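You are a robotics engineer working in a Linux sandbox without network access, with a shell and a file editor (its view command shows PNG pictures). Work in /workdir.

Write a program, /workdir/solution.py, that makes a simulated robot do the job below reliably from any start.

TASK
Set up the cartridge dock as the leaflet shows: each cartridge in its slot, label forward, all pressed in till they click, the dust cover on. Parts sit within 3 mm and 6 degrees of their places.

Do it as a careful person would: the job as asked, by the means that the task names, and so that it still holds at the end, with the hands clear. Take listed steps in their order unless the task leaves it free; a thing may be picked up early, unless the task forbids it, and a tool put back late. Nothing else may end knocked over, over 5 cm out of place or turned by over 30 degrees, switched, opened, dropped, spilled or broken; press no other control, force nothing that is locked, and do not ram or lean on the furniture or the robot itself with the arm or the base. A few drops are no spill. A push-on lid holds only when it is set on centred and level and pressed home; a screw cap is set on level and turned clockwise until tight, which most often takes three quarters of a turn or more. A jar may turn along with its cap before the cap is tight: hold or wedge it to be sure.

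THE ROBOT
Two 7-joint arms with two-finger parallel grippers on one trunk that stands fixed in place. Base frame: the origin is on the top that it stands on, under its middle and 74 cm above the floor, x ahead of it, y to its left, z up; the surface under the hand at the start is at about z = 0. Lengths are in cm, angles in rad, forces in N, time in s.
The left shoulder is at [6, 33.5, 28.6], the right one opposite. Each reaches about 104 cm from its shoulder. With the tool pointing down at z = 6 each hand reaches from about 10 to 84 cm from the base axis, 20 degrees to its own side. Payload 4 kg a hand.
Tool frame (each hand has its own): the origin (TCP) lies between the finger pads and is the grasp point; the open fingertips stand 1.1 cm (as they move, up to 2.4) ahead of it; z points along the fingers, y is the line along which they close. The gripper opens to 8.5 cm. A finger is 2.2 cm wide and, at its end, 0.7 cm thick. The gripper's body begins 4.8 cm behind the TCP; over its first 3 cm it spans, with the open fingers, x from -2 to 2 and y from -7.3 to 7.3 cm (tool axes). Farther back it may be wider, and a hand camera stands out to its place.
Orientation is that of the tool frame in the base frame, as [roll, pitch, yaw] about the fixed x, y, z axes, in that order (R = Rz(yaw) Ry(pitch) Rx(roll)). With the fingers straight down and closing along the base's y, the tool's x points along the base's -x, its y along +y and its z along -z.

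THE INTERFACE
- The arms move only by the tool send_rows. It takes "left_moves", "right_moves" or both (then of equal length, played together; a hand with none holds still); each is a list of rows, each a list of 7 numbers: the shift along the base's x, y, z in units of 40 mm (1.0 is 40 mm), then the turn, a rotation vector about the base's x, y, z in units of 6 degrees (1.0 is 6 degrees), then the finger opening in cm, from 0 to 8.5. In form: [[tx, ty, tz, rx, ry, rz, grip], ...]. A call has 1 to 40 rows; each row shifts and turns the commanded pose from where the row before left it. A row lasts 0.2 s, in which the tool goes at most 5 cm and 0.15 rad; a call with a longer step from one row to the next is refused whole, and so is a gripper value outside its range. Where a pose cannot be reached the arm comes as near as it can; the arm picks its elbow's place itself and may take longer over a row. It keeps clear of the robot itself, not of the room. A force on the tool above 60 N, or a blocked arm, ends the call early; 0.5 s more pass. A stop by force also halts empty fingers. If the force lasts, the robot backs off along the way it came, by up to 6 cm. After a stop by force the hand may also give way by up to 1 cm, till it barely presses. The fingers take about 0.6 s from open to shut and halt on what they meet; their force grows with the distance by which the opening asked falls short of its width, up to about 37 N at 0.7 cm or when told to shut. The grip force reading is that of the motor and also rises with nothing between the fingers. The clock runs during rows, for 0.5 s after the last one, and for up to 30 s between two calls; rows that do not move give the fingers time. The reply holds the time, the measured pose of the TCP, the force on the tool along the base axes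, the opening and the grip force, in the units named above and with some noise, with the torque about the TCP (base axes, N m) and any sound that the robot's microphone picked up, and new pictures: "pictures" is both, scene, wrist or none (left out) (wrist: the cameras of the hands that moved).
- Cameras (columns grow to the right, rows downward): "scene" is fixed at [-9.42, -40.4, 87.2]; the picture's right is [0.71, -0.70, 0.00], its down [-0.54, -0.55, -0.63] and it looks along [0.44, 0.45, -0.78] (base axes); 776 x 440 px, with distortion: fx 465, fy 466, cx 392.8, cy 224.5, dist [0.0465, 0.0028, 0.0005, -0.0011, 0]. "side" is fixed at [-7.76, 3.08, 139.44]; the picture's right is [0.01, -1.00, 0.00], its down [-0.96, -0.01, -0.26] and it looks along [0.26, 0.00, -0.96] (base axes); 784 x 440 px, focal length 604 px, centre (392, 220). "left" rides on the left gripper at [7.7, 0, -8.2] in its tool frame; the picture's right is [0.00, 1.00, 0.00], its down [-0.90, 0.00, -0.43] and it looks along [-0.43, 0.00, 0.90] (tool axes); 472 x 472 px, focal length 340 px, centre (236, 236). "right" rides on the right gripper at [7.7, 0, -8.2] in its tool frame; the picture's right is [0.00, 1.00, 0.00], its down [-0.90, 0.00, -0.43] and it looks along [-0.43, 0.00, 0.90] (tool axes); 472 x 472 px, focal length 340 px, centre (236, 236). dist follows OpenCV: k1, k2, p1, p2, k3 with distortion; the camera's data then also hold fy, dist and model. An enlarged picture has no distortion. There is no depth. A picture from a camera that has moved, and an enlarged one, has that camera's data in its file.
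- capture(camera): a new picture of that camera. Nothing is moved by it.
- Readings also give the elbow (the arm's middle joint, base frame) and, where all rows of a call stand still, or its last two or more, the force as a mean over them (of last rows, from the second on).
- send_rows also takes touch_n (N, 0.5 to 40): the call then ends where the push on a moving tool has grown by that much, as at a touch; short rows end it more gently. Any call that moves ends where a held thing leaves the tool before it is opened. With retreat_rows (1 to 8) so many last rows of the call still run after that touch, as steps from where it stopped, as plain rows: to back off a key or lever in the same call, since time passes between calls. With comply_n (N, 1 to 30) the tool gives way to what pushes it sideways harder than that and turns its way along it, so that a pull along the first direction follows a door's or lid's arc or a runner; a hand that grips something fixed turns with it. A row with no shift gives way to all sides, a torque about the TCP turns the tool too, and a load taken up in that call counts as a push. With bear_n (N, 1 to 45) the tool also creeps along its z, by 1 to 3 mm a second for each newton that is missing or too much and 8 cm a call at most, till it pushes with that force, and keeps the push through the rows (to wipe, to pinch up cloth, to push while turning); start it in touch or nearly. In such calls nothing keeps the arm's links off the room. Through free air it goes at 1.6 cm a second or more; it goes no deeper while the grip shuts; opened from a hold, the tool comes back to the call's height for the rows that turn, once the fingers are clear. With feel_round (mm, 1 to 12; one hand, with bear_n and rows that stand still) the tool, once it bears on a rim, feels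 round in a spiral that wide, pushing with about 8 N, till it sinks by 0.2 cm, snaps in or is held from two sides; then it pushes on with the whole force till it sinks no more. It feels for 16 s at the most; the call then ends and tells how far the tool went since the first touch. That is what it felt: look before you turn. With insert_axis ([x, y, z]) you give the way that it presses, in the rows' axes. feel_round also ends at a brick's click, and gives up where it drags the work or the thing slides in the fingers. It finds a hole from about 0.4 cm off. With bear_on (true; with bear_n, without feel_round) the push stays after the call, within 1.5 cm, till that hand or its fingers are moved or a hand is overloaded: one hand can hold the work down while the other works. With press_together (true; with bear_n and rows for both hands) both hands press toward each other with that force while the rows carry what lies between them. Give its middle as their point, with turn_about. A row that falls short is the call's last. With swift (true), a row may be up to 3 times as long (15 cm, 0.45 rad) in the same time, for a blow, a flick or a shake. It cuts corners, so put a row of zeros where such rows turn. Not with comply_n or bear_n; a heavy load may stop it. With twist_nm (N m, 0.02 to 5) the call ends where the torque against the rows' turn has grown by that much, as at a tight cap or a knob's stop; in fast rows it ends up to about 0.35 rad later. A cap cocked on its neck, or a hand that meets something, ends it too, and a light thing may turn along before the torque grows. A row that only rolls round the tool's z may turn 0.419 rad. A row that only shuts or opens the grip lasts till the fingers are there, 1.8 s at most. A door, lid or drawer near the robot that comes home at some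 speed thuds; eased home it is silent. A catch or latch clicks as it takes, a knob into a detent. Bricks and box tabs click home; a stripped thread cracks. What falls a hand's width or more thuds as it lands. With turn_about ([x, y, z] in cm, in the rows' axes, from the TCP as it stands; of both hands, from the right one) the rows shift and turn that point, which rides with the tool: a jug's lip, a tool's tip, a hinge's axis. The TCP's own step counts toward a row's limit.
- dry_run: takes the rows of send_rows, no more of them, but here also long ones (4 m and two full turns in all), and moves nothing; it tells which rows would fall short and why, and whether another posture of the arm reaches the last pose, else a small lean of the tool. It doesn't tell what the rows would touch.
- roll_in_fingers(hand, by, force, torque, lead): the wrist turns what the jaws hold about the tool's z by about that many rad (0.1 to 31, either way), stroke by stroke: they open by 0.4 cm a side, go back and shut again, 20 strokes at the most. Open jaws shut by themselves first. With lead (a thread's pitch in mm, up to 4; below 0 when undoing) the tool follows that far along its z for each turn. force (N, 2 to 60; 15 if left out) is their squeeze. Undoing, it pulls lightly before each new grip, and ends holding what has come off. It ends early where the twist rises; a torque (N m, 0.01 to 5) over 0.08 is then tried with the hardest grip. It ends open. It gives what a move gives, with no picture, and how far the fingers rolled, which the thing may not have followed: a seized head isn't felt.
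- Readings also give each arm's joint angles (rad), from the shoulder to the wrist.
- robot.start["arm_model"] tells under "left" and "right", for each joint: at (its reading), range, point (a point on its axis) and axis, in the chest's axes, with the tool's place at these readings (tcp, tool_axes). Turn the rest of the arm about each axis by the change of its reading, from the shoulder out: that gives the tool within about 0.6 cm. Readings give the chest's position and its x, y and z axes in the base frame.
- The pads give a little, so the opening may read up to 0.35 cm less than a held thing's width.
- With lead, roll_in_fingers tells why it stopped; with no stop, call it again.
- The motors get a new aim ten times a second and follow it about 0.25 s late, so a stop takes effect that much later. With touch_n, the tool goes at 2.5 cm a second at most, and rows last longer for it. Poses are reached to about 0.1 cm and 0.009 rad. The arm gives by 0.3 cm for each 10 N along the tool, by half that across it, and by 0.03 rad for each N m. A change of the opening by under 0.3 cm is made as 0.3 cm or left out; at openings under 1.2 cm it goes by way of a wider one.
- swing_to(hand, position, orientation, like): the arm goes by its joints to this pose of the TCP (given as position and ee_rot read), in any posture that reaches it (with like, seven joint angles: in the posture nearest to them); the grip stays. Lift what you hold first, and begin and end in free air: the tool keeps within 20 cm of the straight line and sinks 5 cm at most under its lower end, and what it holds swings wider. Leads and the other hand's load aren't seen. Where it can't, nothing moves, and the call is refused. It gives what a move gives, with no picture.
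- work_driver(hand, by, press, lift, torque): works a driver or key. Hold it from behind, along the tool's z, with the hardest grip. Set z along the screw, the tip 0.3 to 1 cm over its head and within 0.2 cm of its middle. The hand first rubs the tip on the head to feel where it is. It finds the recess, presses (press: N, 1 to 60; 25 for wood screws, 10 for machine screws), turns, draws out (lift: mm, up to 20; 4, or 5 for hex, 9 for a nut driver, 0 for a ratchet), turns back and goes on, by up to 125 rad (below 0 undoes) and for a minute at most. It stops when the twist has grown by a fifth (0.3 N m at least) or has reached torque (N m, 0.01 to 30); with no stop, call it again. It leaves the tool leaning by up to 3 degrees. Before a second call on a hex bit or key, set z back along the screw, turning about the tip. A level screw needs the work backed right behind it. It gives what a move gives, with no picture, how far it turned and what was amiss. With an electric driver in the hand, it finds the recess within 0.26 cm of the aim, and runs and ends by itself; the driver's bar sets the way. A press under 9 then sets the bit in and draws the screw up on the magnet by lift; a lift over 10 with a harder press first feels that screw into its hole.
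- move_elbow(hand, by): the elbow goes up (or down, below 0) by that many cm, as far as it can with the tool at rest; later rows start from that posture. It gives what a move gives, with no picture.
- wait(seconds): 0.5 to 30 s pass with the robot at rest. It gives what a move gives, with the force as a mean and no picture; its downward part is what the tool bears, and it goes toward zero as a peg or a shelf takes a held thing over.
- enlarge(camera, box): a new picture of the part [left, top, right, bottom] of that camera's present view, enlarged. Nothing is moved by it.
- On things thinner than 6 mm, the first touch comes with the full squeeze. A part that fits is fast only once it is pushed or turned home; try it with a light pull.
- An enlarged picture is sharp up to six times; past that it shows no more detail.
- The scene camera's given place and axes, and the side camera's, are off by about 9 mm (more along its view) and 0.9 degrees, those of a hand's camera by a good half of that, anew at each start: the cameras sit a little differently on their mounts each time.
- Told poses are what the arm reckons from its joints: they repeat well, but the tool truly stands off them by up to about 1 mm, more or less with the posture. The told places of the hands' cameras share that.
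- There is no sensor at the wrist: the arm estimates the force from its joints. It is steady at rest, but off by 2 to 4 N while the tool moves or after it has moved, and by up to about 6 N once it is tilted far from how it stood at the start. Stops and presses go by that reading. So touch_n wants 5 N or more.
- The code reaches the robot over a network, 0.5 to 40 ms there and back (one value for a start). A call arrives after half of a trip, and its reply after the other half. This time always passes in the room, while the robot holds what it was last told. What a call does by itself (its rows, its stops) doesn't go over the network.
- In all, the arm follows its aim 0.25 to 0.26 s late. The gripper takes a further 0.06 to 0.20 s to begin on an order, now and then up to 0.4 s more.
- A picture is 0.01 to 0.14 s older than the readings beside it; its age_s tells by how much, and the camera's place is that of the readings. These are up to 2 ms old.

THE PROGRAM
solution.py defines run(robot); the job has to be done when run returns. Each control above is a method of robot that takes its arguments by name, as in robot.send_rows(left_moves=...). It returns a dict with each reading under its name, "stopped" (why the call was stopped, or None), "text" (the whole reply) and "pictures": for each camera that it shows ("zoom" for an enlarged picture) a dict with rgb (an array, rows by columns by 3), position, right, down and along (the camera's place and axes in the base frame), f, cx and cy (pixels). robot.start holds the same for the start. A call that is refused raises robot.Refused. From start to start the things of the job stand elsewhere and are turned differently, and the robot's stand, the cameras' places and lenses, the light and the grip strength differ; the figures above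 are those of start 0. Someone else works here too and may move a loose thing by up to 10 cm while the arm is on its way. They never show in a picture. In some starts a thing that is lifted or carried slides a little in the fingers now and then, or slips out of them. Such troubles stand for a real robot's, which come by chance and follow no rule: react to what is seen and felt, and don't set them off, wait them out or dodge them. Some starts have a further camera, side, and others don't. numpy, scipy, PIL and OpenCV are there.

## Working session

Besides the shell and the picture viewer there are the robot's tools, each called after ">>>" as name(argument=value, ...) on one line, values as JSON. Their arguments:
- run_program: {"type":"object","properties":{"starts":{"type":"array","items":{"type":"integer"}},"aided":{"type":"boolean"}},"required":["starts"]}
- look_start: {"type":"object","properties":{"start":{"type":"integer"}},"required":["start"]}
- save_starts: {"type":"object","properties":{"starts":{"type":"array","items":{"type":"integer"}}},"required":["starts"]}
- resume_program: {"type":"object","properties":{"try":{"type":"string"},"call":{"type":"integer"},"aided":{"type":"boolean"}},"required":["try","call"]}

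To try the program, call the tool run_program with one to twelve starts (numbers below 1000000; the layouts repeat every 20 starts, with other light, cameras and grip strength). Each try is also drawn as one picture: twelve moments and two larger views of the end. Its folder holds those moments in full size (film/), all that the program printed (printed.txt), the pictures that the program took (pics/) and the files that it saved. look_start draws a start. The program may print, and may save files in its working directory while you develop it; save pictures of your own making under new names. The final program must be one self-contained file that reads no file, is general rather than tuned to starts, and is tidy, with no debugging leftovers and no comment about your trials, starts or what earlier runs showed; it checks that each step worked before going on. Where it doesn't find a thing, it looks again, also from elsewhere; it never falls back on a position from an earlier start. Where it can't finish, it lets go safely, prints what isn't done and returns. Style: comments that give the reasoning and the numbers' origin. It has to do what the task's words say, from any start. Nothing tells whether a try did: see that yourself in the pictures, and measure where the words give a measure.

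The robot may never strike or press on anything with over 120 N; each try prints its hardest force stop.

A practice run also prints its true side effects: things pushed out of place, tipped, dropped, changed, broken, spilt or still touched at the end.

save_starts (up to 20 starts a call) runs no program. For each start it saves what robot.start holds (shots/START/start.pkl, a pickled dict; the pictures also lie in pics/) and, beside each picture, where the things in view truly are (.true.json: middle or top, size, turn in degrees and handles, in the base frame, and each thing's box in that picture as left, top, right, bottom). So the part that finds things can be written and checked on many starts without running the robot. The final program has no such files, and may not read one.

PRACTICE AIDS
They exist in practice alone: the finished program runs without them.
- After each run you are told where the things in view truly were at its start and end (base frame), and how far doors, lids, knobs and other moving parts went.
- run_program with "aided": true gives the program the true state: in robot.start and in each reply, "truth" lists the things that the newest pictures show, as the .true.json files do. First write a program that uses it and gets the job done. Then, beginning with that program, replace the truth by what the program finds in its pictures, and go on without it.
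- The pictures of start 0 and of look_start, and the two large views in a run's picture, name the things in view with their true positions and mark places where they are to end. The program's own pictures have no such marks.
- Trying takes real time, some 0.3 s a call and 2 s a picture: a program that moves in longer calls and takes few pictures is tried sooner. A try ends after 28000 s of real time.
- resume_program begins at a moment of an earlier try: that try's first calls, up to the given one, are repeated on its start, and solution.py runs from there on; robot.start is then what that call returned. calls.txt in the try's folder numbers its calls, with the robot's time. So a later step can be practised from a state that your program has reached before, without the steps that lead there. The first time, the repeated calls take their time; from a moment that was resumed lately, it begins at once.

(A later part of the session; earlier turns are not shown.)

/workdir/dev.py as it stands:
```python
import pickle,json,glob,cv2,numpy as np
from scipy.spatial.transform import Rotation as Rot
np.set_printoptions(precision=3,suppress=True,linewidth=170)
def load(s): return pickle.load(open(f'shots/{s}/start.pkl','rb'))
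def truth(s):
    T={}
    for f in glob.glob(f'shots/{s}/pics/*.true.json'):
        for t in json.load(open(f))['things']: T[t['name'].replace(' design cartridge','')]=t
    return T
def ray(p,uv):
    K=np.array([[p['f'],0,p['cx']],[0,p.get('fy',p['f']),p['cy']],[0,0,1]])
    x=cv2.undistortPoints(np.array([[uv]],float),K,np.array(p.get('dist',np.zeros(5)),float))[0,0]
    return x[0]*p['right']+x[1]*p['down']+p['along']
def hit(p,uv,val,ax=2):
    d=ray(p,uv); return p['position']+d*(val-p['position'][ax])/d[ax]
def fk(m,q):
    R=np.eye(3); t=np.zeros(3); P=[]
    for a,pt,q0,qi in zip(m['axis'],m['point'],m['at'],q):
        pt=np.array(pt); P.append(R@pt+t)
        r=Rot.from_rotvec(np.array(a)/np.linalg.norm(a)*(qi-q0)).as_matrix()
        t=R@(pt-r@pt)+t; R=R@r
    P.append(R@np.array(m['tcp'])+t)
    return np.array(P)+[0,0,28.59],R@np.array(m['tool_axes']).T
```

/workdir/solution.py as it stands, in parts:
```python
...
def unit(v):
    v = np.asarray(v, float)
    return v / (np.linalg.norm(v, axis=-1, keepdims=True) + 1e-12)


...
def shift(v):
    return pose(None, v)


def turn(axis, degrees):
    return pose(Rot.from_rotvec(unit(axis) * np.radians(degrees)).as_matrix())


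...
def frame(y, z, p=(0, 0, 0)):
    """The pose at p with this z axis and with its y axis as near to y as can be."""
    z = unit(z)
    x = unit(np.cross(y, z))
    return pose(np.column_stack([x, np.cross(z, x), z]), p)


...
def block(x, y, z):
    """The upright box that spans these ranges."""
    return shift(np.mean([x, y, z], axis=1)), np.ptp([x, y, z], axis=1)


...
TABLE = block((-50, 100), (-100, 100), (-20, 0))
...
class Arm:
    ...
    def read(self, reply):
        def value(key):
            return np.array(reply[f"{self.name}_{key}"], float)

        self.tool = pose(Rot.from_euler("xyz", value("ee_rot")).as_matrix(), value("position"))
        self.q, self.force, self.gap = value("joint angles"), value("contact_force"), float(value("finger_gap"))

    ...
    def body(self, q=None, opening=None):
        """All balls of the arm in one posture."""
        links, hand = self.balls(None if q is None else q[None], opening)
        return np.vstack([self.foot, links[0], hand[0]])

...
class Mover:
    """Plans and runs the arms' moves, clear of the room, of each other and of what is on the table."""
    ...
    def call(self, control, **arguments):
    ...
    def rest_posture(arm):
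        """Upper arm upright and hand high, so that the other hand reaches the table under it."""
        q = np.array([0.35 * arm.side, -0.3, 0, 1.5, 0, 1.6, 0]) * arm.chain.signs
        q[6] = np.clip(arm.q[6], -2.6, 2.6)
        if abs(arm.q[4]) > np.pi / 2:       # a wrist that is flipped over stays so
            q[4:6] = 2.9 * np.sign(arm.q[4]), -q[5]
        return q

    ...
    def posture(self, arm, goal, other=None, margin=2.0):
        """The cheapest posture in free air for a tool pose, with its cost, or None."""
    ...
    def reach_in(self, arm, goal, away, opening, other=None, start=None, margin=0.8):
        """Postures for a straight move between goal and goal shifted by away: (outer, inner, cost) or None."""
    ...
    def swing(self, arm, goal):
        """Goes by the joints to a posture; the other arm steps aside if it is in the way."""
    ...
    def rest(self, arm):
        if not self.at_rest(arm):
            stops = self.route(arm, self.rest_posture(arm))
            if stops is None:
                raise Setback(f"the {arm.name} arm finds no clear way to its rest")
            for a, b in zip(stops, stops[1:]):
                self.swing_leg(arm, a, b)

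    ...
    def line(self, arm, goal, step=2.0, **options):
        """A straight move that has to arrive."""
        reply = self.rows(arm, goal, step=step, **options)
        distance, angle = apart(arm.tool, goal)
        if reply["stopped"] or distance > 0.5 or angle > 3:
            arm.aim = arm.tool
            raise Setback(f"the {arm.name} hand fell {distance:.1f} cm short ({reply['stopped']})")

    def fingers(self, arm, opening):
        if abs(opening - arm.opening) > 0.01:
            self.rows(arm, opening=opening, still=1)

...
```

View /workdir/tmp/m.png

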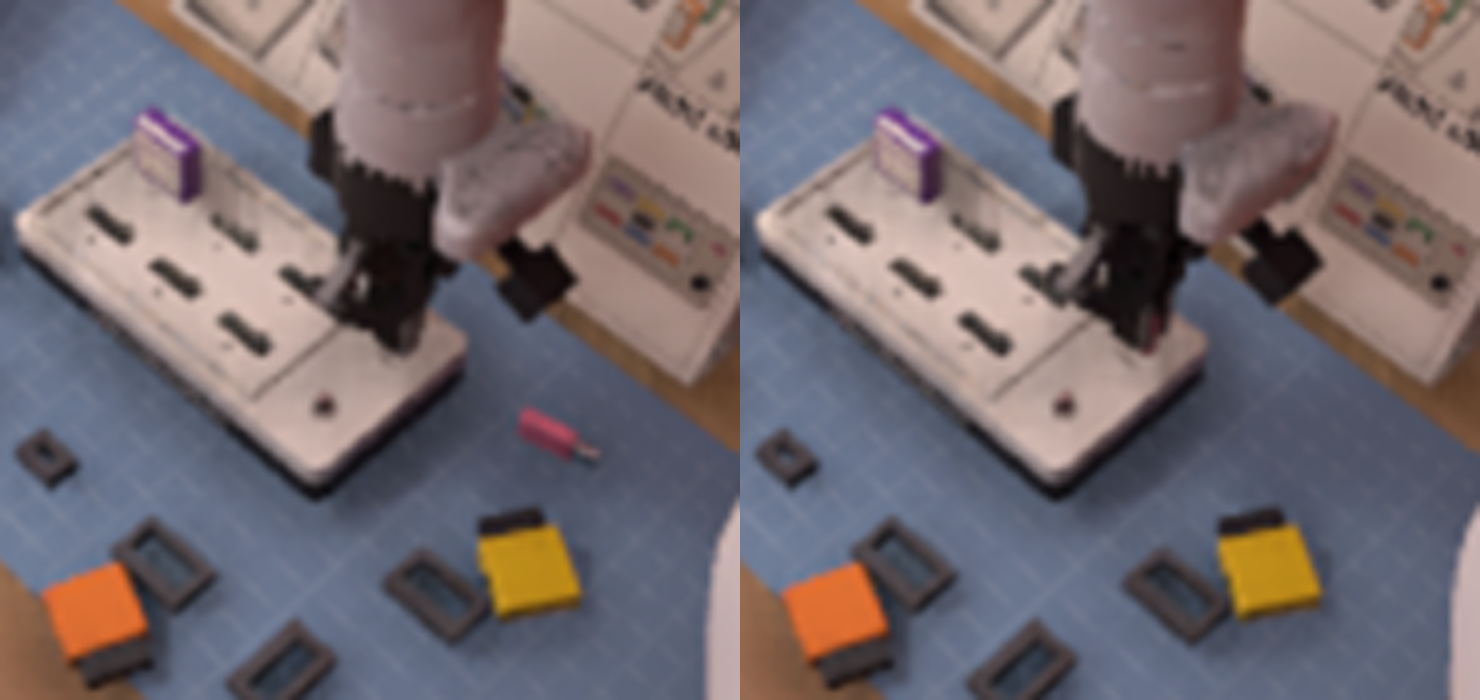

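```bash
cd /workdir && df -h . | tail -1 && cat shots/0/pics/000_left.true.json | head -c 1500; cat > coll.py <<'E'

import pickle,time
GAZE = shift([7.7, 0, -8.2]) @ turn(Y, -11.5) @ turn(Z, 90)
def run(robot):
    boxes=[TABLE,block((8,50),(-45,52),(0,7.8)),(shift([57,8,13.3])@turn(Y,27),(1,80,30))]
    m=Mover(robot,lambda:boxes); L,R=m.arms
    truth={}; views=[]
    def snap(a,name):
        m.call('wait',seconds=.5)
        o=robot.capture(camera=a.name); p=dict(o['pictures'][a.name])
        for t in o.get('truth',[]): truth[t['name'].replace(' design cartridge','')]=t
        p['rgb']=cv2.imencode('.png',p['rgb'])[1]
        p.update(name=name,hand=a.name,q={k.name:k.q for k in m.arms},T={k.name:k.tool for k in m.arms},gap={k.name:k.gap for k in m.arms},truth=o.get('truth'))
        views.append(p); pickle.dump(dict(views=views,truth=truth,start={k:v for k,v in robot.start.items() if k!='pictures'}),open('data.pkl','wb'))
    def look(a,target,along,dist,rights,name):
        along=unit(along); c=[]
        for r in rights:
            T=frame(np.cross(along,r),along,np.array(target)-dist*along)@np.linalg.inv(GAZE)
            if (p:=m.posture(a,T)): c.append((p[1],p[0],r))
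        if not c: print('no view',name); return
        _,q,r=min(c,key=lambda x:x[0]); m.swing(a,q); snap(a,name); return r
    for a in (L,R):
        m.rest(a.other); s=a.side
        for i,(y,x,ax) in enumerate(((40,32,-.1),(23,30,.1),(6,32,-.1))):
            r=look(a,(x,3+s*(y+2),0),(ax,0,-1),36,(X,-X),f'survey_{a.name}{i}')
        d=np.array(truth['cartridge dock']['middle'])+[0,1,1.1] if 'cartridge dock' in truth else (36,4,4.3)
        r=look(a,d,(0,0,-1),20,(X,-X),f'cal_{a.name}0')
        look(a,d,(.5,0,-1),20,(Y,-Y),f'cal_{a.name}1')
        look(a,d,(0,0,-1),20,(-r,),f'cal_{a.name}2')
    print(m.call('wait',seconds=.5)['time_s'],{k:(t['middle'],t.get('turn_deg',t.get('turn'))) for k,t in truth.items()})
    rng=np.random.default_rng(int(abs(sum(truth['blue']['middle'])*100)) if 'blue' in truth else 0)
    names=[n for n in truth if n in 'purple yellow green red blue orange'.split()]
    pick=list(rng.choice(names,2,replace=False))+[n for n in('selector knob','dust cover') if n in truth]
    del boxes[1]; boxes.append(block((16,49),(-35,41),(0,2)))
    if 'dust cover' in truth:
        t=truth['dust cover']; boxes.append((shift(t['middle'])@turn(Z,[v for k,v in t.items() if 'turn' in k][0]),(17,9.6,6.8)))
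    boxes.append((shift(truth['cartridge dock']['middle']),(12,24,4.6)))
    boxes.append(block((8,28),(-30,40),(0,5.6)))
    for n in pick:
        t=truth[n]; c=np.array(t['middle']); w=turn(Z,[v for k,v in t.items() if 'turn' in k][0]+(90 if n=='dust cover' or (c[2]>3) else 0))[:3,0]
        c=c+Z*(4.7 if n=='dust cover' else 2.7 if c[2]>3 else 1.7); op=3.2 if c[2]>5 else 4.2 if 'knob' in n else 5.4
        cand=[]
        for a in m.arms:
            for sg in(1,-1):
                T=frame(sg*w,-Z,c+4.5*Z)
                r=m.reach_in(a,T,5*Z,op,other=a.other.body(m.rest_posture(a.other)))
                if r: cand.append((r[2],a,T,r[0]))
        if not cand: print('no hover',n); continue
        _,a,T,q=min(cand,key=lambda x:x[0])
        try:
            m.rest(a.other); m.swing(a,q); m.fingers(a,op); snap(a,'hover_'+n); m.line(a,T); snap(a,'low_'+n); m.line(a,shift(5*Z)@T)
        except Setback as e: print(n,e)
E
cat src/*.py coll.py > solution.py; cat > t3.py <<'E'
import solution as S,sys,numpy as np,dev,time
from fake import Fake
class F(Fake):
    def capture(s,camera): return dict(pictures={camera:dict(rgb=np.zeros((4,4,3),'u1'))},truth=list(s.tr.values()))
for n in map(int,sys.argv[1:]):
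    t0=time.time(); f=F(n,S,len(sys.argv)<3); f.tr=dev.truth(n); S.run(f); print(n,f.t,time.time()-t0)
E
python t3.py 0
```

```text
/dev/vda        252G  1.7G   80G   3% /
{"time_s": 0.0, "things": [{"name": "dust cover", "centre": [39.8, 39.5, 4.3], "size": [17.0, 9.6, 6.8], "yaw": -153.0, "tilt": 0, "foot_top_z": [0.9, 7.7], "box": [437, 28, 472, 201]}, {"name": "purple design cartridge", "centre": [23.7, 35.4, 1.7], "size": [4.2, 1.6, 5.6], "yaw": 174.0, "tilt": 90, "foot_top_z": [0.9, 2.5]}, {"name": "yellow design cartridge", "centre": [34.9, -14.0, 1.7], "size": [4.2, 1.6, 5.6], "yaw": -32.0, "tilt": 90, "foot_top_z": [0.9, 2.5]}, {"name": "green design cartridge", "centre": [28.4, 23.4, 1.7], "size": [4.2, 1.6, 5.6], "yaw": 159.0, "tilt": 90, "foot_top_z": [0.9, 2.5], "box": [361, 0, 380, 6]}, {"name": "red design cartridge", "centre": [25.2, -20.5, 1.7], "size": [4.2, 1.6, 5.6], "yaw": 2.0, "tilt": 90, "foot_top_z": [0.9, 2.5]}, {"name": "blue design cartridge", "centre": [12.3, 18.7, 0.8], "size": [4.2, 1.6, 5.6], "yaw": 128.0, "tilt": 90, "foot_top_z": [0.0, 1.6]}, {"name": "orange design cartridge", "centre": [17.3, -1.6, 1.7], "size": [4.2, 1.6, 5.6], "yaw": 158.0, "tilt": 90, "foot_top_z": [0.9, 2.5]}, {"name": "link stick", "centre": [22.0, 8.0, 3.2], "size": [1.8, 0.9, 4.6], "yaw": -90.0, "tilt": 0, "foot_top_z": [0.9, 5.5]}, {"name": "selector knob", "centre": [20.1, -30.5, 0.9], "size": [2.8, 2.8, 1.8], "yaw": -14.0, "tilt": 0, "foot_top_z": [0.0, 1.8]}, {"name": "dock leaflet", "centre": [60.1, 8.3, 13.3], "size": [42.0, 19.3, 26.5], "yaw": -90.0, "tilt": 0, "foot_top_z": [0.0, 26.5], "box": [0, 213, 419, 472]}, {"name": "cart  swing right [ 35.6 -28.   36.2] [-0.29  0.06 -0.63  1.65  0.17  1.54  2.4 ] 0.51
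  swing right [ 31.6 -42.2  51. ] [-0.35 -0.3  -0.    1.5  -0.    1.6   2.56] 0.63
  swing left [34.6 50.9 26.3] [-0.65  0.27  0.    1.72 -0.1   1.36  2.25] 0.71
  swing left [27.4 33.9 26.3] [-0.37 -0.21  0.    2.22 -0.25  1.13  2.06] 0.5
  swing left [34.6 16.9 26.3] [ 0.3   0.12  0.    1.91 -0.24  1.16  1.36] 0.7Traceback (most recent call last):
  File "/workdir/t3.py", line 6, in <module>
    t0=time.time(); f=F(n,S,len(sys.argv)<3); f.tr=dev.truth(n); S.run(f); print(n,f.t,time.time()-t0)
                                                                 ~~~~~^^^
  File "/workdir/solution.py", line 470, in run
    d=np.array(truth['cartridge dock']['middle'])+[0,1,1.1] if 'cartridge dock' in truth else (36,4,4.3)
               ~~~~~~~~~~~~~~~~~~~~~~~^^^^^^^^^^
KeyError: 'middle'
```

```bash
cd /workdir && sed -i "s/'middle'/'centre'/g; s/t.get('turn_deg',t.get('turn'))/t['yaw'],t['tilt']/; s/\[v for k,v in t.items() if 'turn' in k\]\[0\]/t['yaw']/g" coll.py && python - <<'E'
s=open('coll.py').read()
s=s.replace("for t in o.get('truth',[]): truth","tr=o.get('truth',[]); tr=tr['things'] if isinstance(tr,dict) else tr\n        for t in tr: truth")
open('coll.py','w').write(s)
E
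cat src/*.py coll.py > solution.py; python t3.py 0 | cut -c1-150 | tail -32; python t3.py 1 2 3 4 5 6 7 8 9 10 11 2>&1 | cut -c1-100 | grep -v '{'
```

```text
  swing right [ 35.6 -28.   36.2] [-0.29  0.06 -0.63  1.65  0.17  1.54  2.4 ] 0.51
  swing right [ 31.6 -42.2  51. ] [-0.35 -0.3  -0.    1.5  -0.    1.6   2.56] 0.63
  swing left [34.6 50.9 26.3] [-0.65  0.27  0.    1.72 -0.1   1.36  2.25] 0.71
  swing left [27.4 33.9 26.3] [-0.37 -0.21  0.    2.22 -0.25  1.13  2.06] 0.5
  swing left [34.6 16.9 26.3] [ 0.3   0.12  0.    1.91 -0.24  1.16  1.36] 0.7
  swing left [36.  14.9 14.7] [ 0.37  0.29  0.    2.15 -0.31  0.66  1.44] 0.5
  swing left [36.6  9.  16.3] [ 0.81  0.28 -0.    2.11  0.34  0.6   2.06] 0.65
  swing left [24.  -4.8 19.7] [ 0.69  0.58 -0.89  1.71  0.66  1.25  2.53] 0.89
  swing left [36.   3.1 14.7] [ 0.18  1.22 -1.63  1.65  1.16  1.79  2.86] 0.74
  swing left [34.5 32.8 37.6] [-0.12  0.04 -0.44  1.65  0.28  1.63  2.64] 1.2
  swing left [31.6 42.2 51. ] [-0.35 -0.3   0.    1.5   0.    1.6   2.6 ] 0.44
  swing right [ 34.6 -44.9  26.3] [-0.52  0.19  0.    1.82 -0.13  1.32  2.13] 0.49
  swing right [ 27.4 -27.9  26.3] [-0.06 -0.25  0.    2.24 -0.23  1.07  1.75] 0.46
  swing right [ 34.6 -10.9  26.3] [ 0.46  0.17  0.    1.85 -0.25  1.13  1.2 ] 0.55
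  swing right [36.   3.1 14.7] [ 0.78  0.47 -0.    1.84 -0.22  0.71  0.95] 0.43
  swing right [36.6  9.  16.3] [1.07 0.55 0.   1.64 0.31 0.85 1.87] 0.93
  swing right [46.7 38.9 29. ] [ 1.24  0.76  0.42  1.35  1.46 -0.32  1.37] 1.17
  swing right [36.  14.9 14.7] [ 1.41  0.97  0.84  1.06  2.62 -1.49  0.87] 1.17
48.765999444345056 {'dust cover': ([39.8, 39.5, 4.3], -153.0, 0), 'purple': ([23.7, 35.4, 1.7], 174.0, 90), 'yellow': ([34.9, -14.0, 1.7], -32.0, 90),
  swing right [ 34.5 -21.8  34.2] [ 0.24  0.29  0.4   1.63  2.65 -1.79  0.63] 1.17
  swing right [ 33.8 -35.2  51.9] [-0.35 -0.3  -0.    1.5   2.9  -1.6   0.87] 0.59
  swing left [34.7 31.8 38.8] [ 0.05  0.15 -0.49  1.59  0.45  1.79  2.71] 0.49
  swing left [ 25.2 -20.5  12.9] [ 0.69  1.28 -1.54  1.27  1.28  1.63  2.71] 1.13
  swing left [17.3 -1.6 12.9] [ 0.43  1.2  -1.71  2.01  1.18  1.53  2.63] 0.74
  swing left [ 25.9 -19.5  27. ] [ 0.91  0.55 -0.63  1.39  0.55  1.14  1.62] 1.08
  swing left [ 20.1 -30.5  12.1] [ 1.35  0.98 -0.    0.88  0.    1.28  0.47] 1.16
  swing left [48.6  4.2 17. ] [ 0.94  0.65  0.45  1.46 -0.16  1.1   0.27] 0.58
  swing left [39.8 39.5 18.5] [ 0.52  0.32  0.91  2.04 -0.31  0.93  0.08] 0.58
0 88.17229538309783 1.2244088649749756
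1 91.84916311134488 1.106389045715332
2 83.15470468285369 0.9069263935089111
3 104.724302330863 1.0476248264312744
no hover selector knob
4 89.92868696673983 0.8496980667114258
no hover selector knob
5 76.47267287657601 0.7772808074951172
6 84.95370721586457 0.8196887969970703
no hover selector knob
7 75.83705230465016 0.8773696422576904
8 87.17225319248523 1.0237865447998047
9 90.04475660002836 0.8807260990142822
no hover selector knob
10 73.13174210505083 0.8342363834381104
11 81.33436366496925 0.8409109115600586
```

```bash
cd /workdir && cat src/*.py coll.py > solution.py
```

```text
(no output)
```

>>> run_program(starts=[20,21,22,23,24,25,26,27,28,29], aided=true)

```text
start 20: the program ran to its end; ended at 111 s after 79 calls; force stops 0; side effects: none; picture: runs/010_start20/film.png
truly, at the start (base frame, cm): dust cover middle [39.8, 39.5, 4.3], turned -153.0 degrees; purple design cartridge middle [23.7, 35.4, 1.7], turned 174.0 degrees; yellow design cartridge middle [34.9, -14.0, 1.7], turned -32.0 degrees; green design cartridge middle [28.4, 23.4, 1.7], turned 159.0 degrees; red design cartridge middle [25.2, -20.5, 1.7], turned 2.0 degrees; blue design cartridge middle [12.3, 18.7, 0.8], turned 128.0 degrees; orange design cartridge middle [17.3, -1.6, 1.7], turned 158.0 degrees; link stick middle [22.0, 8.0, 3.2], turned -90.0 degrees; selector knob middle [20.1, -30.5, 0.9], turned -14.0 degrees; dock leaflet middle [60.1, 8.3, 13.3], turned -90.0 degrees; cartridge dock middle [36.0, 8.0, 3.2], turned -90.0 degrees; blue project board middle [32.5, 8.0, 1.0], turned -90.0 degrees
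truly, at the end (base frame, cm): dust cover middle [39.8, 39.5, 4.3], turned -153.0 degrees; purple design cartridge middle [23.7, 35.4, 1.7], turned 174.0 degrees; yellow design cartridge middle [34.9, -14.0, 1.7], turned -32.0 degrees; green design cartridge middle [28.4, 23.4, 1.7], turned 159.0 degrees; red design cartridge middle [25.2, -20.5, 1.7], turned 2.0 degrees; blue design cartridge middle [12.3, 18.7, 0.8], turned 128.0 degrees; orange design cartridge middle [17.3, -1.6, 1.7], turned 158.0 degrees; link stick middle [22.0, 8.0, 3.2], turned -90.0 degrees; selector knob middle [20.1, -30.5, 0.9], turned -14.0 degrees; cartridge dock middle [36.0, 8.0, 3.2], turned -90.0 degrees; blue project board middle [32.5, 8.0, 1.0], turned -90.0 degrees; dock leaflet middle [60.1, 8.3, 13.3], turned -90.0 degrees
62.5 {'dust cover': ([39.8, 39.5, 4.3], -153.0, 0), 'purple': ([23.7, 35.4, 1.7], 174.0, 90), 'yellow': ([34.9, -14.0, 1.7], -32.0, 90), 'green': ([28.4, 23.4, 1.7], 159.0, 90), 'red': ([25.2, -20.5, 1.7], 2.0, 90), 'blue': ([12.3, 18.7, 0.8], 128.0, 90), 'orange': ([17.3, -1.6, 1.7], 158.0, 90), 'link stick': ([22.0, 8.0, 3.2], -90.0, 0), 'selector knob': ([20.1, -30.5, 0.9], -14.0, 0), 'cartridge dock': ([36.0, 8.0, 3.2], -90.0, 0), 'blue project board': ([32.5, 8.0, 1.0], -90.0, 0), 'dock leaflet': ([60.1, 8.3, 13.3], -90.0, 0)}

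start 21: the program ran to its end; ended at 112 s after 79 calls; force stops 0; side effects: none; picture: runs/010_start21/film.png
truly, at the start (base frame, cm): dust cover middle [44.0, 34.6, 4.3], turned -80.0 degrees; purple design cartridge middle [18.0, -6.5, 1.7], turned -177.0 degrees; yellow design cartridge middle [28.2, -23.4, 1.7], turned 93.0 degrees; green design cartridge middle [27.2, 25.0, 3.7], turned -167.0 degrees; red design cartridge middle [13.8, 15.5, 1.1], turned 93.0 degrees; blue design cartridge middle [24.1, -0.2, 1.7], turned -58.0 degrees; orange design cartridge middle [13.7, -21.1, 1.2], turned 121.0 degrees; link stick middle [22.0, 3.0, 3.2], turned -90.0 degrees; selector knob middle [17.9, -33.9, 0.9], turned -131.0 degrees; cartridge dock middle [36.0, 3.0, 3.2], turned -90.0 degrees; blue project board middle [32.5, 3.0, 1.0], turned -90.0 degrees; dock leaflet middle [60.2, 1.0, 13.3], turned -90.0 degrees
truly, at the end (base frame, cm): dust cover middle [44.0, 34.6, 4.3], turned -80.0 degrees; purple design cartridge middle [18.0, -6.5, 1.7], turned -177.0 degrees; yellow design cartridge middle [28.2, -23.4, 1.7], turned 93.0 degrees; green design cartridge middle [27.2, 25.0, 3.7], turned -167.0 degrees; red design cartridge middle [13.8, 15.5, 1.1], turned 93.0 degrees; blue design cartridge middle [24.1, -0.2, 1.7], turned -58.0 degrees; orange design cartridge middle [13.7, -21.1, 1.2], turned 121.0 degrees; link stick middle [22.0, 3.0, 3.2], turned -90.0 degrees; selector knob middle [17.9, -33.9, 0.9], turned -131.0 degrees; cartridge dock middle [36.0, 3.0, 3.2], turned -90.0 degrees; blue project board middle [32.5, 3.0, 1.0], turned -90.0 degrees; dock leaflet middle [60.2, 1.0, 13.3], turned -90.0 degrees
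63.4 {'dust cover': ([44.0, 34.6, 4.3], -80.0, 0), 'purple': ([18.0, -6.5, 1.7], -177.0, 90), 'yellow': ([28.2, -23.4, 1.7], 93.0, 90), 'green': ([27.2, 25.0, 3.7], -167.0, 0), 'red': ([13.8, 15.5, 1.1], 93.0, 76), 'blue': ([24.1, -0.2, 1.7], -58.0, 90), 'orange': ([13.7, -21.1, 1.2], 121.0, 76), 'link stick': ([22.0, 3.0, 3.2], -90.0, 0), 'selector knob': ([17.9, -33.9, 0.9], -131.0, 0), 'cartridge dock': ([36.0, 3.0, 3.2], -90.0, 0), 'blue project board': ([32.5, 3.0, 1.0], -90.0, 0), 'dock leaflet': ([60.2, 1.0, 13.3], -90.0, 0)}

start 22: the program ran to its end; ended at 107 s after 76 calls; force stops 0; side effects: none; picture: runs/010_start22/film.png
truly, at the start (base frame, cm): dust cover middle [41.0, 30.5, 4.3], turned -90.0 degrees; purple design cartridge middle [26.4, 34.8, 1.7], turned -95.0 degrees; yellow design cartridge middle [27.3, -17.5, 1.7], turned 111.0 degrees; green design cartridge middle [50.1, 35.1, 1.3], turned -88.0 degrees; red design cartridge middle [18.3, 14.5, 1.7], turned 180.0 degrees; blue design cartridge middle [23.5, 28.7, 3.7], turned 152.0 degrees; orange design cartridge middle [19.3, 5.0, 1.7], turned -93.0 degrees; link stick middle [22.0, 8.0, 3.2], turned -90.0 degrees; selector knob middle [19.2, -25.8, 1.5], turned -141.0 degrees; dock leaflet middle [59.5, 8.0, 13.3], turned -90.0 degrees; cartridge dock middle [36.0, 8.0, 3.2], turned -90.0 degrees; blue project board middle [32.5, 8.0, 1.0], turned -90.0 degrees
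truly, at the end (base frame, cm): dust cover middle [41.0, 30.5, 4.3], turned -90.0 degrees; purple design cartridge middle [26.4, 34.8, 1.7], turned -95.0 degrees; yellow design cartridge middle [27.3, -17.5, 1.7], turned 111.0 degrees; green design cartridge middle [50.1, 35.1, 1.3], turned -88.0 degrees; red design cartridge middle [18.3, 14.5, 1.7], turned 180.0 degrees; blue design cartridge middle [23.5, 28.7, 3.7], turned 152.0 degrees; orange design cartridge middle [19.3, 5.0, 1.7], turned -93.0 degrees; link stick middle [22.0, 8.0, 3.2], turned -90.0 degrees; selector knob middle [19.2, -25.8, 1.5], turned -141.0 degrees; cartridge dock middle [36.0, 8.0, 3.2], turned -90.0 degrees; blue project board middle [32.5, 8.0, 1.0], turned -90.0 degrees; dock leaflet middle [59.5, 8.0, 13.3], turned -90.0 degrees
62.5 {'dust cover': ([41.0, 30.5, 4.3], -90.0, 0), 'purple': ([26.4, 34.8, 1.7], -95.0, 90), 'yellow': ([27.3, -17.5, 1.7], 111.0, 90), 'green': ([50.1, 35.1, 1.3], -88.0, 73), 'red': ([18.3, 14.5, 1.7], 180.0, 90), 'blue': ([23.5, 28.7, 3.7], 152.0, 0), 'orange': ([19.3, 5.0, 1.7], -93.0, 90), 'link stick': ([22.0, 8.0, 3.2], -90.0, 0), 'selector knob': ([19.2, -25.8, 1.5], -141.0, 30), 'cartridge dock': ([36.0, 8.0, 3.2], -90.0, 0), 'blue project board': ([32.5, 8.0, 1.0], -90.0, 0), 'dock leaflet': ([59.5, 8.0, 13.3], -90.0, 0)}

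start 23: the program ran to its end; ended at 125 s after 84 calls; force stops 0; side effects: none; picture: runs/010_start23/film.png
truly, at the start (base frame, cm): dust cover middle [47.2, 38.6, 4.0], turned 158.0 degrees; purple design cartridge middle [14.0, 19.3, 1.2], turned -45.0 degrees; yellow design cartridge middle [30.8, -20.9, 1.7], turned -142.0 degrees; green design cartridge middle [30.8, 34.5, 1.7], turned -51.0 degrees; red design cartridge middle [15.1, 0.4, 1.4], turned -100.0 degrees; blue design cartridge middle [26.9, 23.9, 1.7], turned -111.0 degrees; orange design cartridge middle [17.1, 11.7, 1.7], turned -13.0 degrees; link stick middle [22.0, 8.0, 3.2], turned -90.0 degrees; selector knob middle [20.5, -29.9, 0.9], turned 102.0 degrees; dock leaflet middle [59.9, 7.8, 13.3], turned -89.0 degrees; cartridge dock middle [36.0, 8.0, 3.2], turned -90.0 degrees; blue project board middle [32.5, 8.0, 1.0], turned -90.0 degrees
truly, at the end (base frame, cm): dust cover middle [47.2, 38.6, 4.0], turned 158.0 degrees; purple design cartridge middle [14.0, 19.3, 1.2], turned -45.0 degrees; yellow design cartridge middle [30.8, -20.9, 1.7], turned -142.0 degrees; green design cartridge middle [30.8, 34.5, 1.7], turned -51.0 degrees; red design cartridge middle [15.1, 0.4, 1.4], turned -100.0 degrees; blue design cartridge middle [26.9, 23.9, 1.7], turned -111.0 degrees; orange design cartridge middle [17.1, 11.7, 1.7], turned -13.0 degrees; link stick middle [22.0, 8.0, 3.2], turned -90.0 degrees; selector knob middle [20.5, -29.9, 0.9], turned 102.0 degrees; dock leaflet middle [59.9, 7.8, 13.3], turned -89.0 degrees; cartridge dock middle [36.0, 8.0, 3.2], turned -90.0 degrees; blue project board middle [32.5, 8.0, 1.0], turned -90.0 degrees
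59.7 {'dust cover': ([47.2, 38.6, 4.0], 158.0, 5), 'purple': ([14.0, 19.3, 1.2], -45.0, 90), 'yellow': ([30.8, -20.9, 1.7], -142.0, 90), 'green': ([30.8, 34.5, 1.7], -51.0, 90), 'red': ([15.1, 0.4, 1.4], -100.0, 102), 'blue': ([26.9, 23.9, 1.7], -111.0, 90), 'orange': ([17.1, 11.7, 1.7], -13.0, 90), 'link stick': ([22.0, 8.0, 3.2], -90.0, 0), 'selector knob': ([20.5, -29.9, 0.9], 102.0, 0), 'cartridge dock': ([36.0, 8.0, 3.2], -90.0, 0), 'blue project board': ([32.5, 8.0, 1.0], -90.0, 0), 'dock leaflet': ([59.9, 7.8, 13.3], -89.0, 0)}

start 24: the program ran to its end; ended at 109 s after 73 calls; force stops 0; side effects: none; picture: runs/010_start24/film.png
truly, at the start (base frame, cm): dust cover middle [41.0, 20.5, 4.3], turned -90.0 degrees; purple design cartridge middle [23.3, 24.3, 1.7], turned 105.0 degrees; yellow design cartridge middle [34.5, -31.1, 1.7], turned -76.0 degrees; green design cartridge middle [30.2, 24.4, 1.7], turned 165.0 degrees; red design cartridge middle [18.0, -23.3, 1.7], turned 150.0 degrees; blue design cartridge middle [21.6, 19.1, 3.7], turned -172.0 degrees; orange design cartridge middle [18.5, -3.1, 1.7], turned -179.0 degrees; link stick middle [22.0, -2.0, 3.2], turned -90.0 degrees; selector knob middle [17.5, -33.3, 1.8], turned 83.0 degrees; dock leaflet middle [59.9, 2.5, 13.3], turned -89.0 degrees; cartridge dock middle [36.0, -2.0, 3.2], turned -90.0 degrees; blue project board middle [32.5, -2.0, 1.0], turned -90.0 degrees
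truly, at the end (base frame, cm): dust cover middle [41.0, 20.5, 4.3], turned -90.0 degrees; purple design cartridge middle [23.3, 24.3, 1.7], turned 105.0 degrees; yellow design cartridge middle [34.5, -31.1, 1.7], turned -76.0 degrees; green design cartridge middle [30.2, 24.4, 1.7], turned 165.0 degrees; red design cartridge middle [18.0, -23.3, 1.7], turned 150.0 degrees; blue design cartridge middle [21.6, 19.1, 3.7], turned -172.0 degrees; orange design cartridge middle [18.5, -3.1, 1.7], turned -179.0 degrees; link stick middle [22.0, -2.0, 3.2], turned -90.0 degrees; selector knob middle [17.5, -33.3, 1.8], turned 83.0 degrees; dock leaflet middle [59.9, 2.5, 13.3], turned -89.0 degrees; cartridge dock middle [36.0, -2.0, 3.2], turned -90.0 degrees; blue project board middle [32.5, -2.0, 1.0], turned -90.0 degrees
64.8 {'dust cover': ([41.0, 20.5, 4.3], -90.0, 0), 'purple': ([23.3, 24.3, 1.7], 105.0, 90), 'yellow': ([34.5, -31.1, 1.7], -76.0, 90), 'green': ([30.2, 24.4, 1.7], 165.0, 90), 'red': ([18.0, -23.3, 1.7], 150.0, 90), 'blue': ([21.6, 19.1, 3.7], -172.0, 0), 'orange': ([18.5, -3.1, 1.7], -179.0, 90), 'link stick': ([22.0, -2.0, 3.2], -90.0, 0), 'selector knob': ([17.5, -33.3, 1.8], 83.0, 0), 'cartridge dock': ([36.0, -2.0, 3.2], -90.0, 0), 'blue project board': ([32.5, -2.0, 1.0], -90.0, 0), 'dock leaflet': ([59.9, 2.5, 13.3], -89.0, 0)}
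no hover selector knob

start 25: the program ran to its end; ended at 108 s after 70 calls; force stops 0; side effects: none; picture: runs/010_start25/film.png
truly, at the start (base frame, cm): dust cover middle [41.0, 30.5, 4.3], turned -90.0 degrees; purple design cartridge middle [26.2, 16.7, 1.7], turned 166.0 degrees; yellow design cartridge middle [27.5, -2.1, 1.7], turned 0.0 degrees; green design cartridge middle [31.4, 37.3, 1.7], turned 129.0 degrees; red design cartridge middle [18.4, 20.8, 1.7], turned -81.0 degrees; blue design cartridge middle [23.7, 30.0, 1.7], turned -91.0 degrees; orange design cartridge middle [12.8, 7.8, 0.8], turned 86.0 degrees; link stick middle [22.0, 8.0, 3.2], turned -90.0 degrees; selector knob middle [11.7, -21.2, 0.9], turned 52.0 degrees; cartridge dock middle [36.0, 8.0, 3.2], turned -90.0 degrees; dock leaflet middle [60.1, 6.9, 13.3], turned -91.0 degrees; blue project board middle [32.5, 8.0, 1.0], turned -90.0 degrees
truly, at the end (base frame, cm): dust cover middle [41.0, 30.5, 4.3], turned -90.0 degrees; purple design cartridge middle [26.2, 16.7, 1.7], turned 166.0 degrees; yellow design cartridge middle [27.5, -2.1, 1.7], turned 0.0 degrees; green design cartridge middle [31.4, 37.3, 1.7], turned 129.0 degrees; red design cartridge middle [18.4, 20.8, 1.7], turned -81.0 degrees; blue design cartridge middle [23.7, 30.0, 1.7], turned -91.0 degrees; orange design cartridge middle [12.8, 7.8, 0.8], turned 86.0 degrees; link stick middle [22.0, 8.0, 3.2], turned -90.0 degrees; selector knob middle [11.7, -21.2, 0.9], turned 52.0 degrees; cartridge dock middle [36.0, 8.0, 3.2], turned -90.0 degrees; blue project board middle [32.5, 8.0, 1.0], turned -90.0 degrees; dock leaflet middle [60.1, 6.9, 13.3], turned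 -91.0 degrees
72.8 {'dust cover': ([41.0, 30.5, 4.3], -90.0, 0), 'purple': ([26.2, 16.7, 1.7], 166.0, 90), 'yellow': ([27.5, -2.1, 1.7], 0.0, 90), 'green': ([31.4, 37.3, 1.7], 129.0, 90), 'red': ([18.4, 20.8, 1.7], -81.0, 90), 'blue': ([23.7, 30.0, 1.7], -91.0, 90), 'orange': ([12.8, 7.8, 0.8], 86.0, 90), 'link stick': ([22.0, 8.0, 3.2], -90.0, 0), 'selector knob': ([11.7, -21.2, 0.9], 52.0, 0), 'cartridge dock': ([36.0, 8.0, 3.2], -90.0, 0), 'blue project board': ([32.5, 8.0, 1.0], -90.0, 0), 'dock leaflet': ([60.1, 6.9, 13.3], -91.0, 0)}
no hover selector knob

start 26: the program ran to its end; ended at 105 s after 79 calls; force stops 0; side effects: none; picture: runs/010_start26/film.png
truly, at the start (base frame, cm): dust cover middle [34.3, 39.2, 4.3], turned -9.0 degrees; purple design cartridge middle [15.9, 18.4, 1.6], turned -122.0 degrees; yellow design cartridge middle [38.9, -14.0, 1.7], turned -75.0 degrees; green design cartridge middle [26.9, 24.3, 1.7], turned 39.0 degrees; red design cartridge middle [25.3, 18.7, 3.7], turned -95.0 degrees; blue design cartridge middle [27.0, 8.4, 1.7], turned 83.0 degrees; orange design cartridge middle [25.2, -24.5, 1.7], turned 161.0 degrees; link stick middle [22.0, 8.0, 3.2], turned -90.0 degrees; selector knob middle [10.7, -19.2, 0.9], turned 16.0 degrees; dock leaflet middle [59.5, 8.0, 13.3], turned -90.0 degrees; cartridge dock middle [36.0, 8.0, 3.2], turned -90.0 degrees; blue project board middle [32.5, 8.0, 1.0], turned -90.0 degrees
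truly, at the end (base frame, cm): dust cover middle [34.3, 39.2, 4.3], turned -9.0 degrees; purple design cartridge middle [15.9, 18.4, 1.6], turned -122.0 degrees; yellow design cartridge middle [38.9, -14.0, 1.7], turned -75.0 degrees; green design cartridge middle [26.9, 24.3, 1.7], turned 39.0 degrees; red design cartridge middle [25.3, 18.7, 3.7], turned -95.0 degrees; blue design cartridge middle [27.0, 8.4, 1.7], turned 83.0 degrees; orange design cartridge middle [25.2, -24.5, 1.7], turned 161.0 degrees; link stick middle [22.0, 8.0, 3.2], turned -90.0 degrees; selector knob middle [10.7, -19.2, 0.9], turned 16.0 degrees; cartridge dock middle [36.0, 8.0, 3.2], turned -90.0 degrees; blue project board middle [32.5, 8.0, 1.0], turned -90.0 degrees; dock leaflet middle [59.5, 8.0, 13.3], turned -90.0 degrees
60.1 {'dust cover': ([34.3, 39.2, 4.3], -9.0, 0), 'purple': ([15.9, 18.4, 1.6], -122.0, 101), 'yellow': ([38.9, -14.0, 1.7], -75.0, 90), 'green': ([26.9, 24.3, 1.7], 39.0, 90), 'red': ([25.3, 18.7, 3.7], -95.0, 0), 'blue': ([27.0, 8.4, 1.7], 83.0, 90), 'orange': ([25.2, -24.5, 1.7], 161.0, 90), 'link stick': ([22.0, 8.0, 3.2], -90.0, 0), 'selector knob': ([10.7, -19.2, 0.9], 16.0, 0), 'cartridge dock': ([36.0, 8.0, 3.2], -90.0, 0), 'blue project board': ([32.5, 8.0, 1.0], -90.0, 0), 'dock leaflet': ([59.5, 8.0, 13.3], -90.0, 0)}

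start 27: the program ran to its end; ended at 92 s after 69 calls; force stops 0; side effects: none; picture: runs/010_start27/film.png
truly, at the start (base frame, cm): dust cover middle [43.0, 39.7, 4.3], turned 74.0 degrees; purple design cartridge middle [18.7, 30.9, 1.7], turned -94.0 degrees; yellow design cartridge middle [33.8, -16.6, 1.7], turned 39.0 degrees; green design cartridge middle [28.4, 31.8, 1.7], turned 93.0 degrees; red design cartridge middle [18.9, -16.3, 1.7], turned 110.0 degrees; blue design cartridge middle [14.8, 20.8, 1.3], turned 59.0 degrees; orange design cartridge middle [24.4, 22.4, 3.7], turned 38.0 degrees; link stick middle [22.0, 8.0, 3.2], turned -90.0 degrees; selector knob middle [16.7, -26.1, 1.4], turned 26.0 degrees; cartridge dock middle [36.0, 8.0, 3.2], turned -90.0 degrees; dock leaflet middle [59.5, 8.0, 13.3], turned -90.0 degrees; blue project board middle [32.5, 8.0, 1.0], turned -90.0 degrees
truly, at the end (base frame, cm): dust cover middle [43.0, 39.7, 4.3], turned 74.0 degrees; purple design cartridge middle [18.7, 30.9, 1.7], turned -94.0 degrees; yellow design cartridge middle [33.8, -16.6, 1.7], turned 39.0 degrees; green design cartridge middle [28.4, 31.8, 1.7], turned 93.0 degrees; red design cartridge middle [18.9, -16.3, 1.7], turned 110.0 degrees; blue design cartridge middle [14.8, 20.8, 1.3], turned 59.0 degrees; orange design cartridge middle [24.4, 22.4, 3.7], turned 38.0 degrees; link stick middle [22.0, 8.0, 3.2], turned -90.0 degrees; selector knob middle [16.7, -26.1, 1.4], turned 26.0 degrees; cartridge dock middle [36.0, 8.0, 3.2], turned -90.0 degrees; dock leaflet middle [59.5, 8.0, 13.3], turned -90.0 degrees; blue project board middle [32.5, 8.0, 1.0], turned -90.0 degrees
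59.5 {'dust cover': ([43.0, 39.7, 4.3], 74.0, 0), 'purple': ([18.7, 30.9, 1.7], -94.0, 90), 'yellow': ([33.8, -16.6, 1.7], 39.0, 90), 'green': ([28.4, 31.8, 1.7], 93.0, 90), 'red': ([18.9, -16.3, 1.7], 110.0, 90), 'blue': ([14.8, 20.8, 1.3], 59.0, 79), 'orange': ([24.4, 22.4, 3.7], 38.0, 0), 'link stick': ([22.0, 8.0, 3.2], -90.0, 0), 'selector knob': ([16.7, -26.1, 1.4], 26.0, 24), 'cartridge dock': ([36.0, 8.0, 3.2], -90.0, 0), 'blue project board': ([32.5, 8.0, 1.0], -90.0, 0), 'dock leaflet': ([59.5, 8.0, 13.3], -90.0, 0)}
no hover selector knob

start 28: the program ran to its end; ended at 110 s after 79 calls; force stops 0; side effects: none; picture: runs/010_start28/film.png
truly, at the start (base frame, cm): dust cover middle [40.0, 30.5, 4.3], turned -81.0 degrees; purple design cartridge middle [20.6, -10.1, 3.7], turned 150.0 degrees; yellow design cartridge middle [26.1, -19.5, 1.7], turned 173.0 degrees; green design cartridge middle [30.5, 23.0, 3.7], turned 0.0 degrees; red design cartridge middle [26.0, -2.5, 1.7], turned 176.0 degrees; blue design cartridge middle [20.3, 26.1, 1.7], turned 119.0 degrees; orange design cartridge middle [13.2, 0.9, 0.8], turned -175.0 degrees; link stick middle [22.0, 3.0, 3.2], turned -90.0 degrees; selector knob middle [21.8, -30.9, 1.4], turned 146.0 degrees; dock leaflet middle [59.5, 3.0, 13.3], turned -90.0 degrees; cartridge dock middle [36.0, 3.0, 3.2], turned -90.0 degrees; blue project board middle [32.5, 3.0, 1.0], turned -90.0 degrees
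truly, at the end (base frame, cm): dust cover middle [40.0, 30.5, 4.3], turned -81.0 degrees; purple design cartridge middle [20.6, -10.1, 3.7], turned 150.0 degrees; yellow design cartridge middle [26.1, -19.5, 1.7], turned 173.0 degrees; green design cartridge middle [30.5, 23.0, 3.7], turned 0.0 degrees; red design cartridge middle [26.0, -2.5, 1.7], turned 176.0 degrees; blue design cartridge middle [20.3, 26.1, 1.7], turned 119.0 degrees; orange design cartridge middle [13.2, 0.9, 0.8], turned -175.0 degrees; link stick middle [22.0, 3.0, 3.2], turned -90.0 degrees; selector knob middle [21.8, -30.9, 1.4], turned 146.0 degrees; cartridge dock middle [36.0, 3.0, 3.2], turned -90.0 degrees; blue project board middle [32.5, 3.0, 1.0], turned -90.0 degrees; dock leaflet middle [59.5, 3.0, 13.3], turned -90.0 degrees
61.8 {'dust cover': ([40.0, 30.5, 4.3], -81.0, 0), 'purple': ([20.6, -10.1, 3.7], 150.0, 0), 'yellow': ([26.1, -19.5, 1.7], 173.0, 90), 'green': ([30.5, 23.0, 3.7], 0.0, 0), 'red': ([26.0, -2.5, 1.7], 176.0, 90), 'blue': ([20.3, 26.1, 1.7], 119.0, 90), 'orange': ([13.2, 0.9, 0.8], -175.0, 90), 'link stick': ([22.0, 3.0, 3.2], -90.0, 0), 'selector knob': ([21.8, -30.9, 1.4], 146.0, 28), 'cartridge dock': ([36.0, 3.0, 3.2], -90.0, 0), 'blue project board': ([32.5, 3.0, 1.0], -90.0, 0), 'dock leaflet': ([59.5, 3.0, 13.3], -90.0, 0)}

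start 29: the program ran to its end; ended at 114 s after 78 calls; force stops 0; side effects: none; picture: runs/010_start29/film.png
truly, at the start (base frame, cm): dust cover middle [30.6, 37.8, 4.3], turned -166.0 degrees; purple design cartridge middle [14.9, 7.1, 1.3], turned 134.0 degrees; yellow design cartridge middle [29.8, -18.3, 1.7], turned 162.0 degrees; green design cartridge middle [49.3, 36.2, 1.5], turned -126.0 degrees; red design cartridge middle [18.3, -4.9, 1.7], turned 0.0 degrees; blue design cartridge middle [16.3, 19.1, 1.7], turned -114.0 degrees; orange design cartridge middle [12.0, -16.6, 0.8], turned 125.0 degrees; link stick middle [22.0, 8.0, 3.2], turned -90.0 degrees; selector knob middle [18.3, -25.8, 1.5], turned 2.0 degrees; dock leaflet middle [59.5, 8.0, 13.3], turned -90.0 degrees; cartridge dock middle [36.0, 8.0, 3.2], turned -90.0 degrees; blue project board middle [32.5, 8.0, 1.0], turned -90.0 degrees
truly, at the end (base frame, cm): dust cover middle [30.6, 37.8, 4.3], turned -166.0 degrees; purple design cartridge middle [14.9, 7.1, 1.3], turned 134.0 degrees; yellow design cartridge middle [29.8, -18.3, 1.7], turned 162.0 degrees; green design cartridge middle [49.3, 36.2, 1.5], turned -126.0 degrees; red design cartridge middle [18.3, -4.9, 1.7], turned 0.0 degrees; blue design cartridge middle [16.3, 19.1, 1.7], turned -114.0 degrees; orange design cartridge middle [12.0, -16.6, 0.8], turned 125.0 degrees; link stick middle [22.0, 8.0, 3.2], turned -90.0 degrees; selector knob middle [18.3, -25.8, 1.5], turned 2.0 degrees; cartridge dock middle [36.0, 8.0, 3.2], turned -90.0 degrees; blue project board middle [32.5, 8.0, 1.0], turned -90.0 degrees; dock leaflet middle [59.5, 8.0, 13.3], turned -90.0 degrees
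64.2 {'dust cover': ([30.6, 37.8, 4.3], -166.0, 0), 'purple': ([14.9, 7.1, 1.3], 134.0, 81), 'yellow': ([29.8, -18.3, 1.7], 162.0, 90), 'green': ([49.3, 36.2, 1.5], -126.0, 76), 'red': ([18.3, -4.9, 1.7], 0.0, 90), 'blue': ([16.3, 19.1, 1.7], -114.0, 104), 'orange': ([12.0, -16.6, 0.8], 125.0, 90), 'link stick': ([22.0, 8.0, 3.2], -90.0, 0), 'selector knob': ([18.3, -25.8, 1.5], 2.0, 31), 'cartridge dock': ([36.0, 8.0, 3.2], -90.0, 0), 'blue project board': ([32.5, 8.0, 1.0], -90.0, 0), 'dock leaflet': ([59.5, 8.0, 13.3], -90.0, 0)}
```

```bash
cd /workdir && cat >> dev.py <<'E'
def data(s):
    d=pickle.load(open(sorted(glob.glob(f'runs/*_start{s}/data.pkl'))[0],'rb'))
    for v in d['views']: v['rgb']=cv2.imdecode(v['rgb'],1)
    return d
def sheet(ims,nc,sc=1,out='tmp/m.png',rgb=True):
    ims=[np.dstack([i]*3) if i.ndim==2 else i for i in ims]
    ims=[np.clip(i*255,0,255).astype('u1') if i.dtype!=np.uint8 else i for i in ims]
    h,w=ims[0].shape[:2]; h=int(h*sc); w=int(w*sc)
    ims=[cv2.resize(i,(w,h),interpolation=cv2.INTER_CUBIC if sc>1 else cv2.INTER_AREA) for i in ims]
    while len(ims)%nc: ims.append(ims[0]*0)
    m=np.vstack([np.hstack(ims[j:j+nc]) for j in range(0,len(ims),nc)])
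    cv2.imwrite(out,m[:,:,::-1] if rgb else m)
E
python - <<'E'
from dev import *
ims=[]
for s in (20,22,24,27,29):
    V={v['name']:v for v in data(s)['views']}
    ims+=[V[n]['rgb'] for n in 'survey_left0 survey_left1 survey_left2 survey_right2 survey_right1 survey_right0'.split()]
sheet(ims,6,.68)
E
```

```text
(no output)
```

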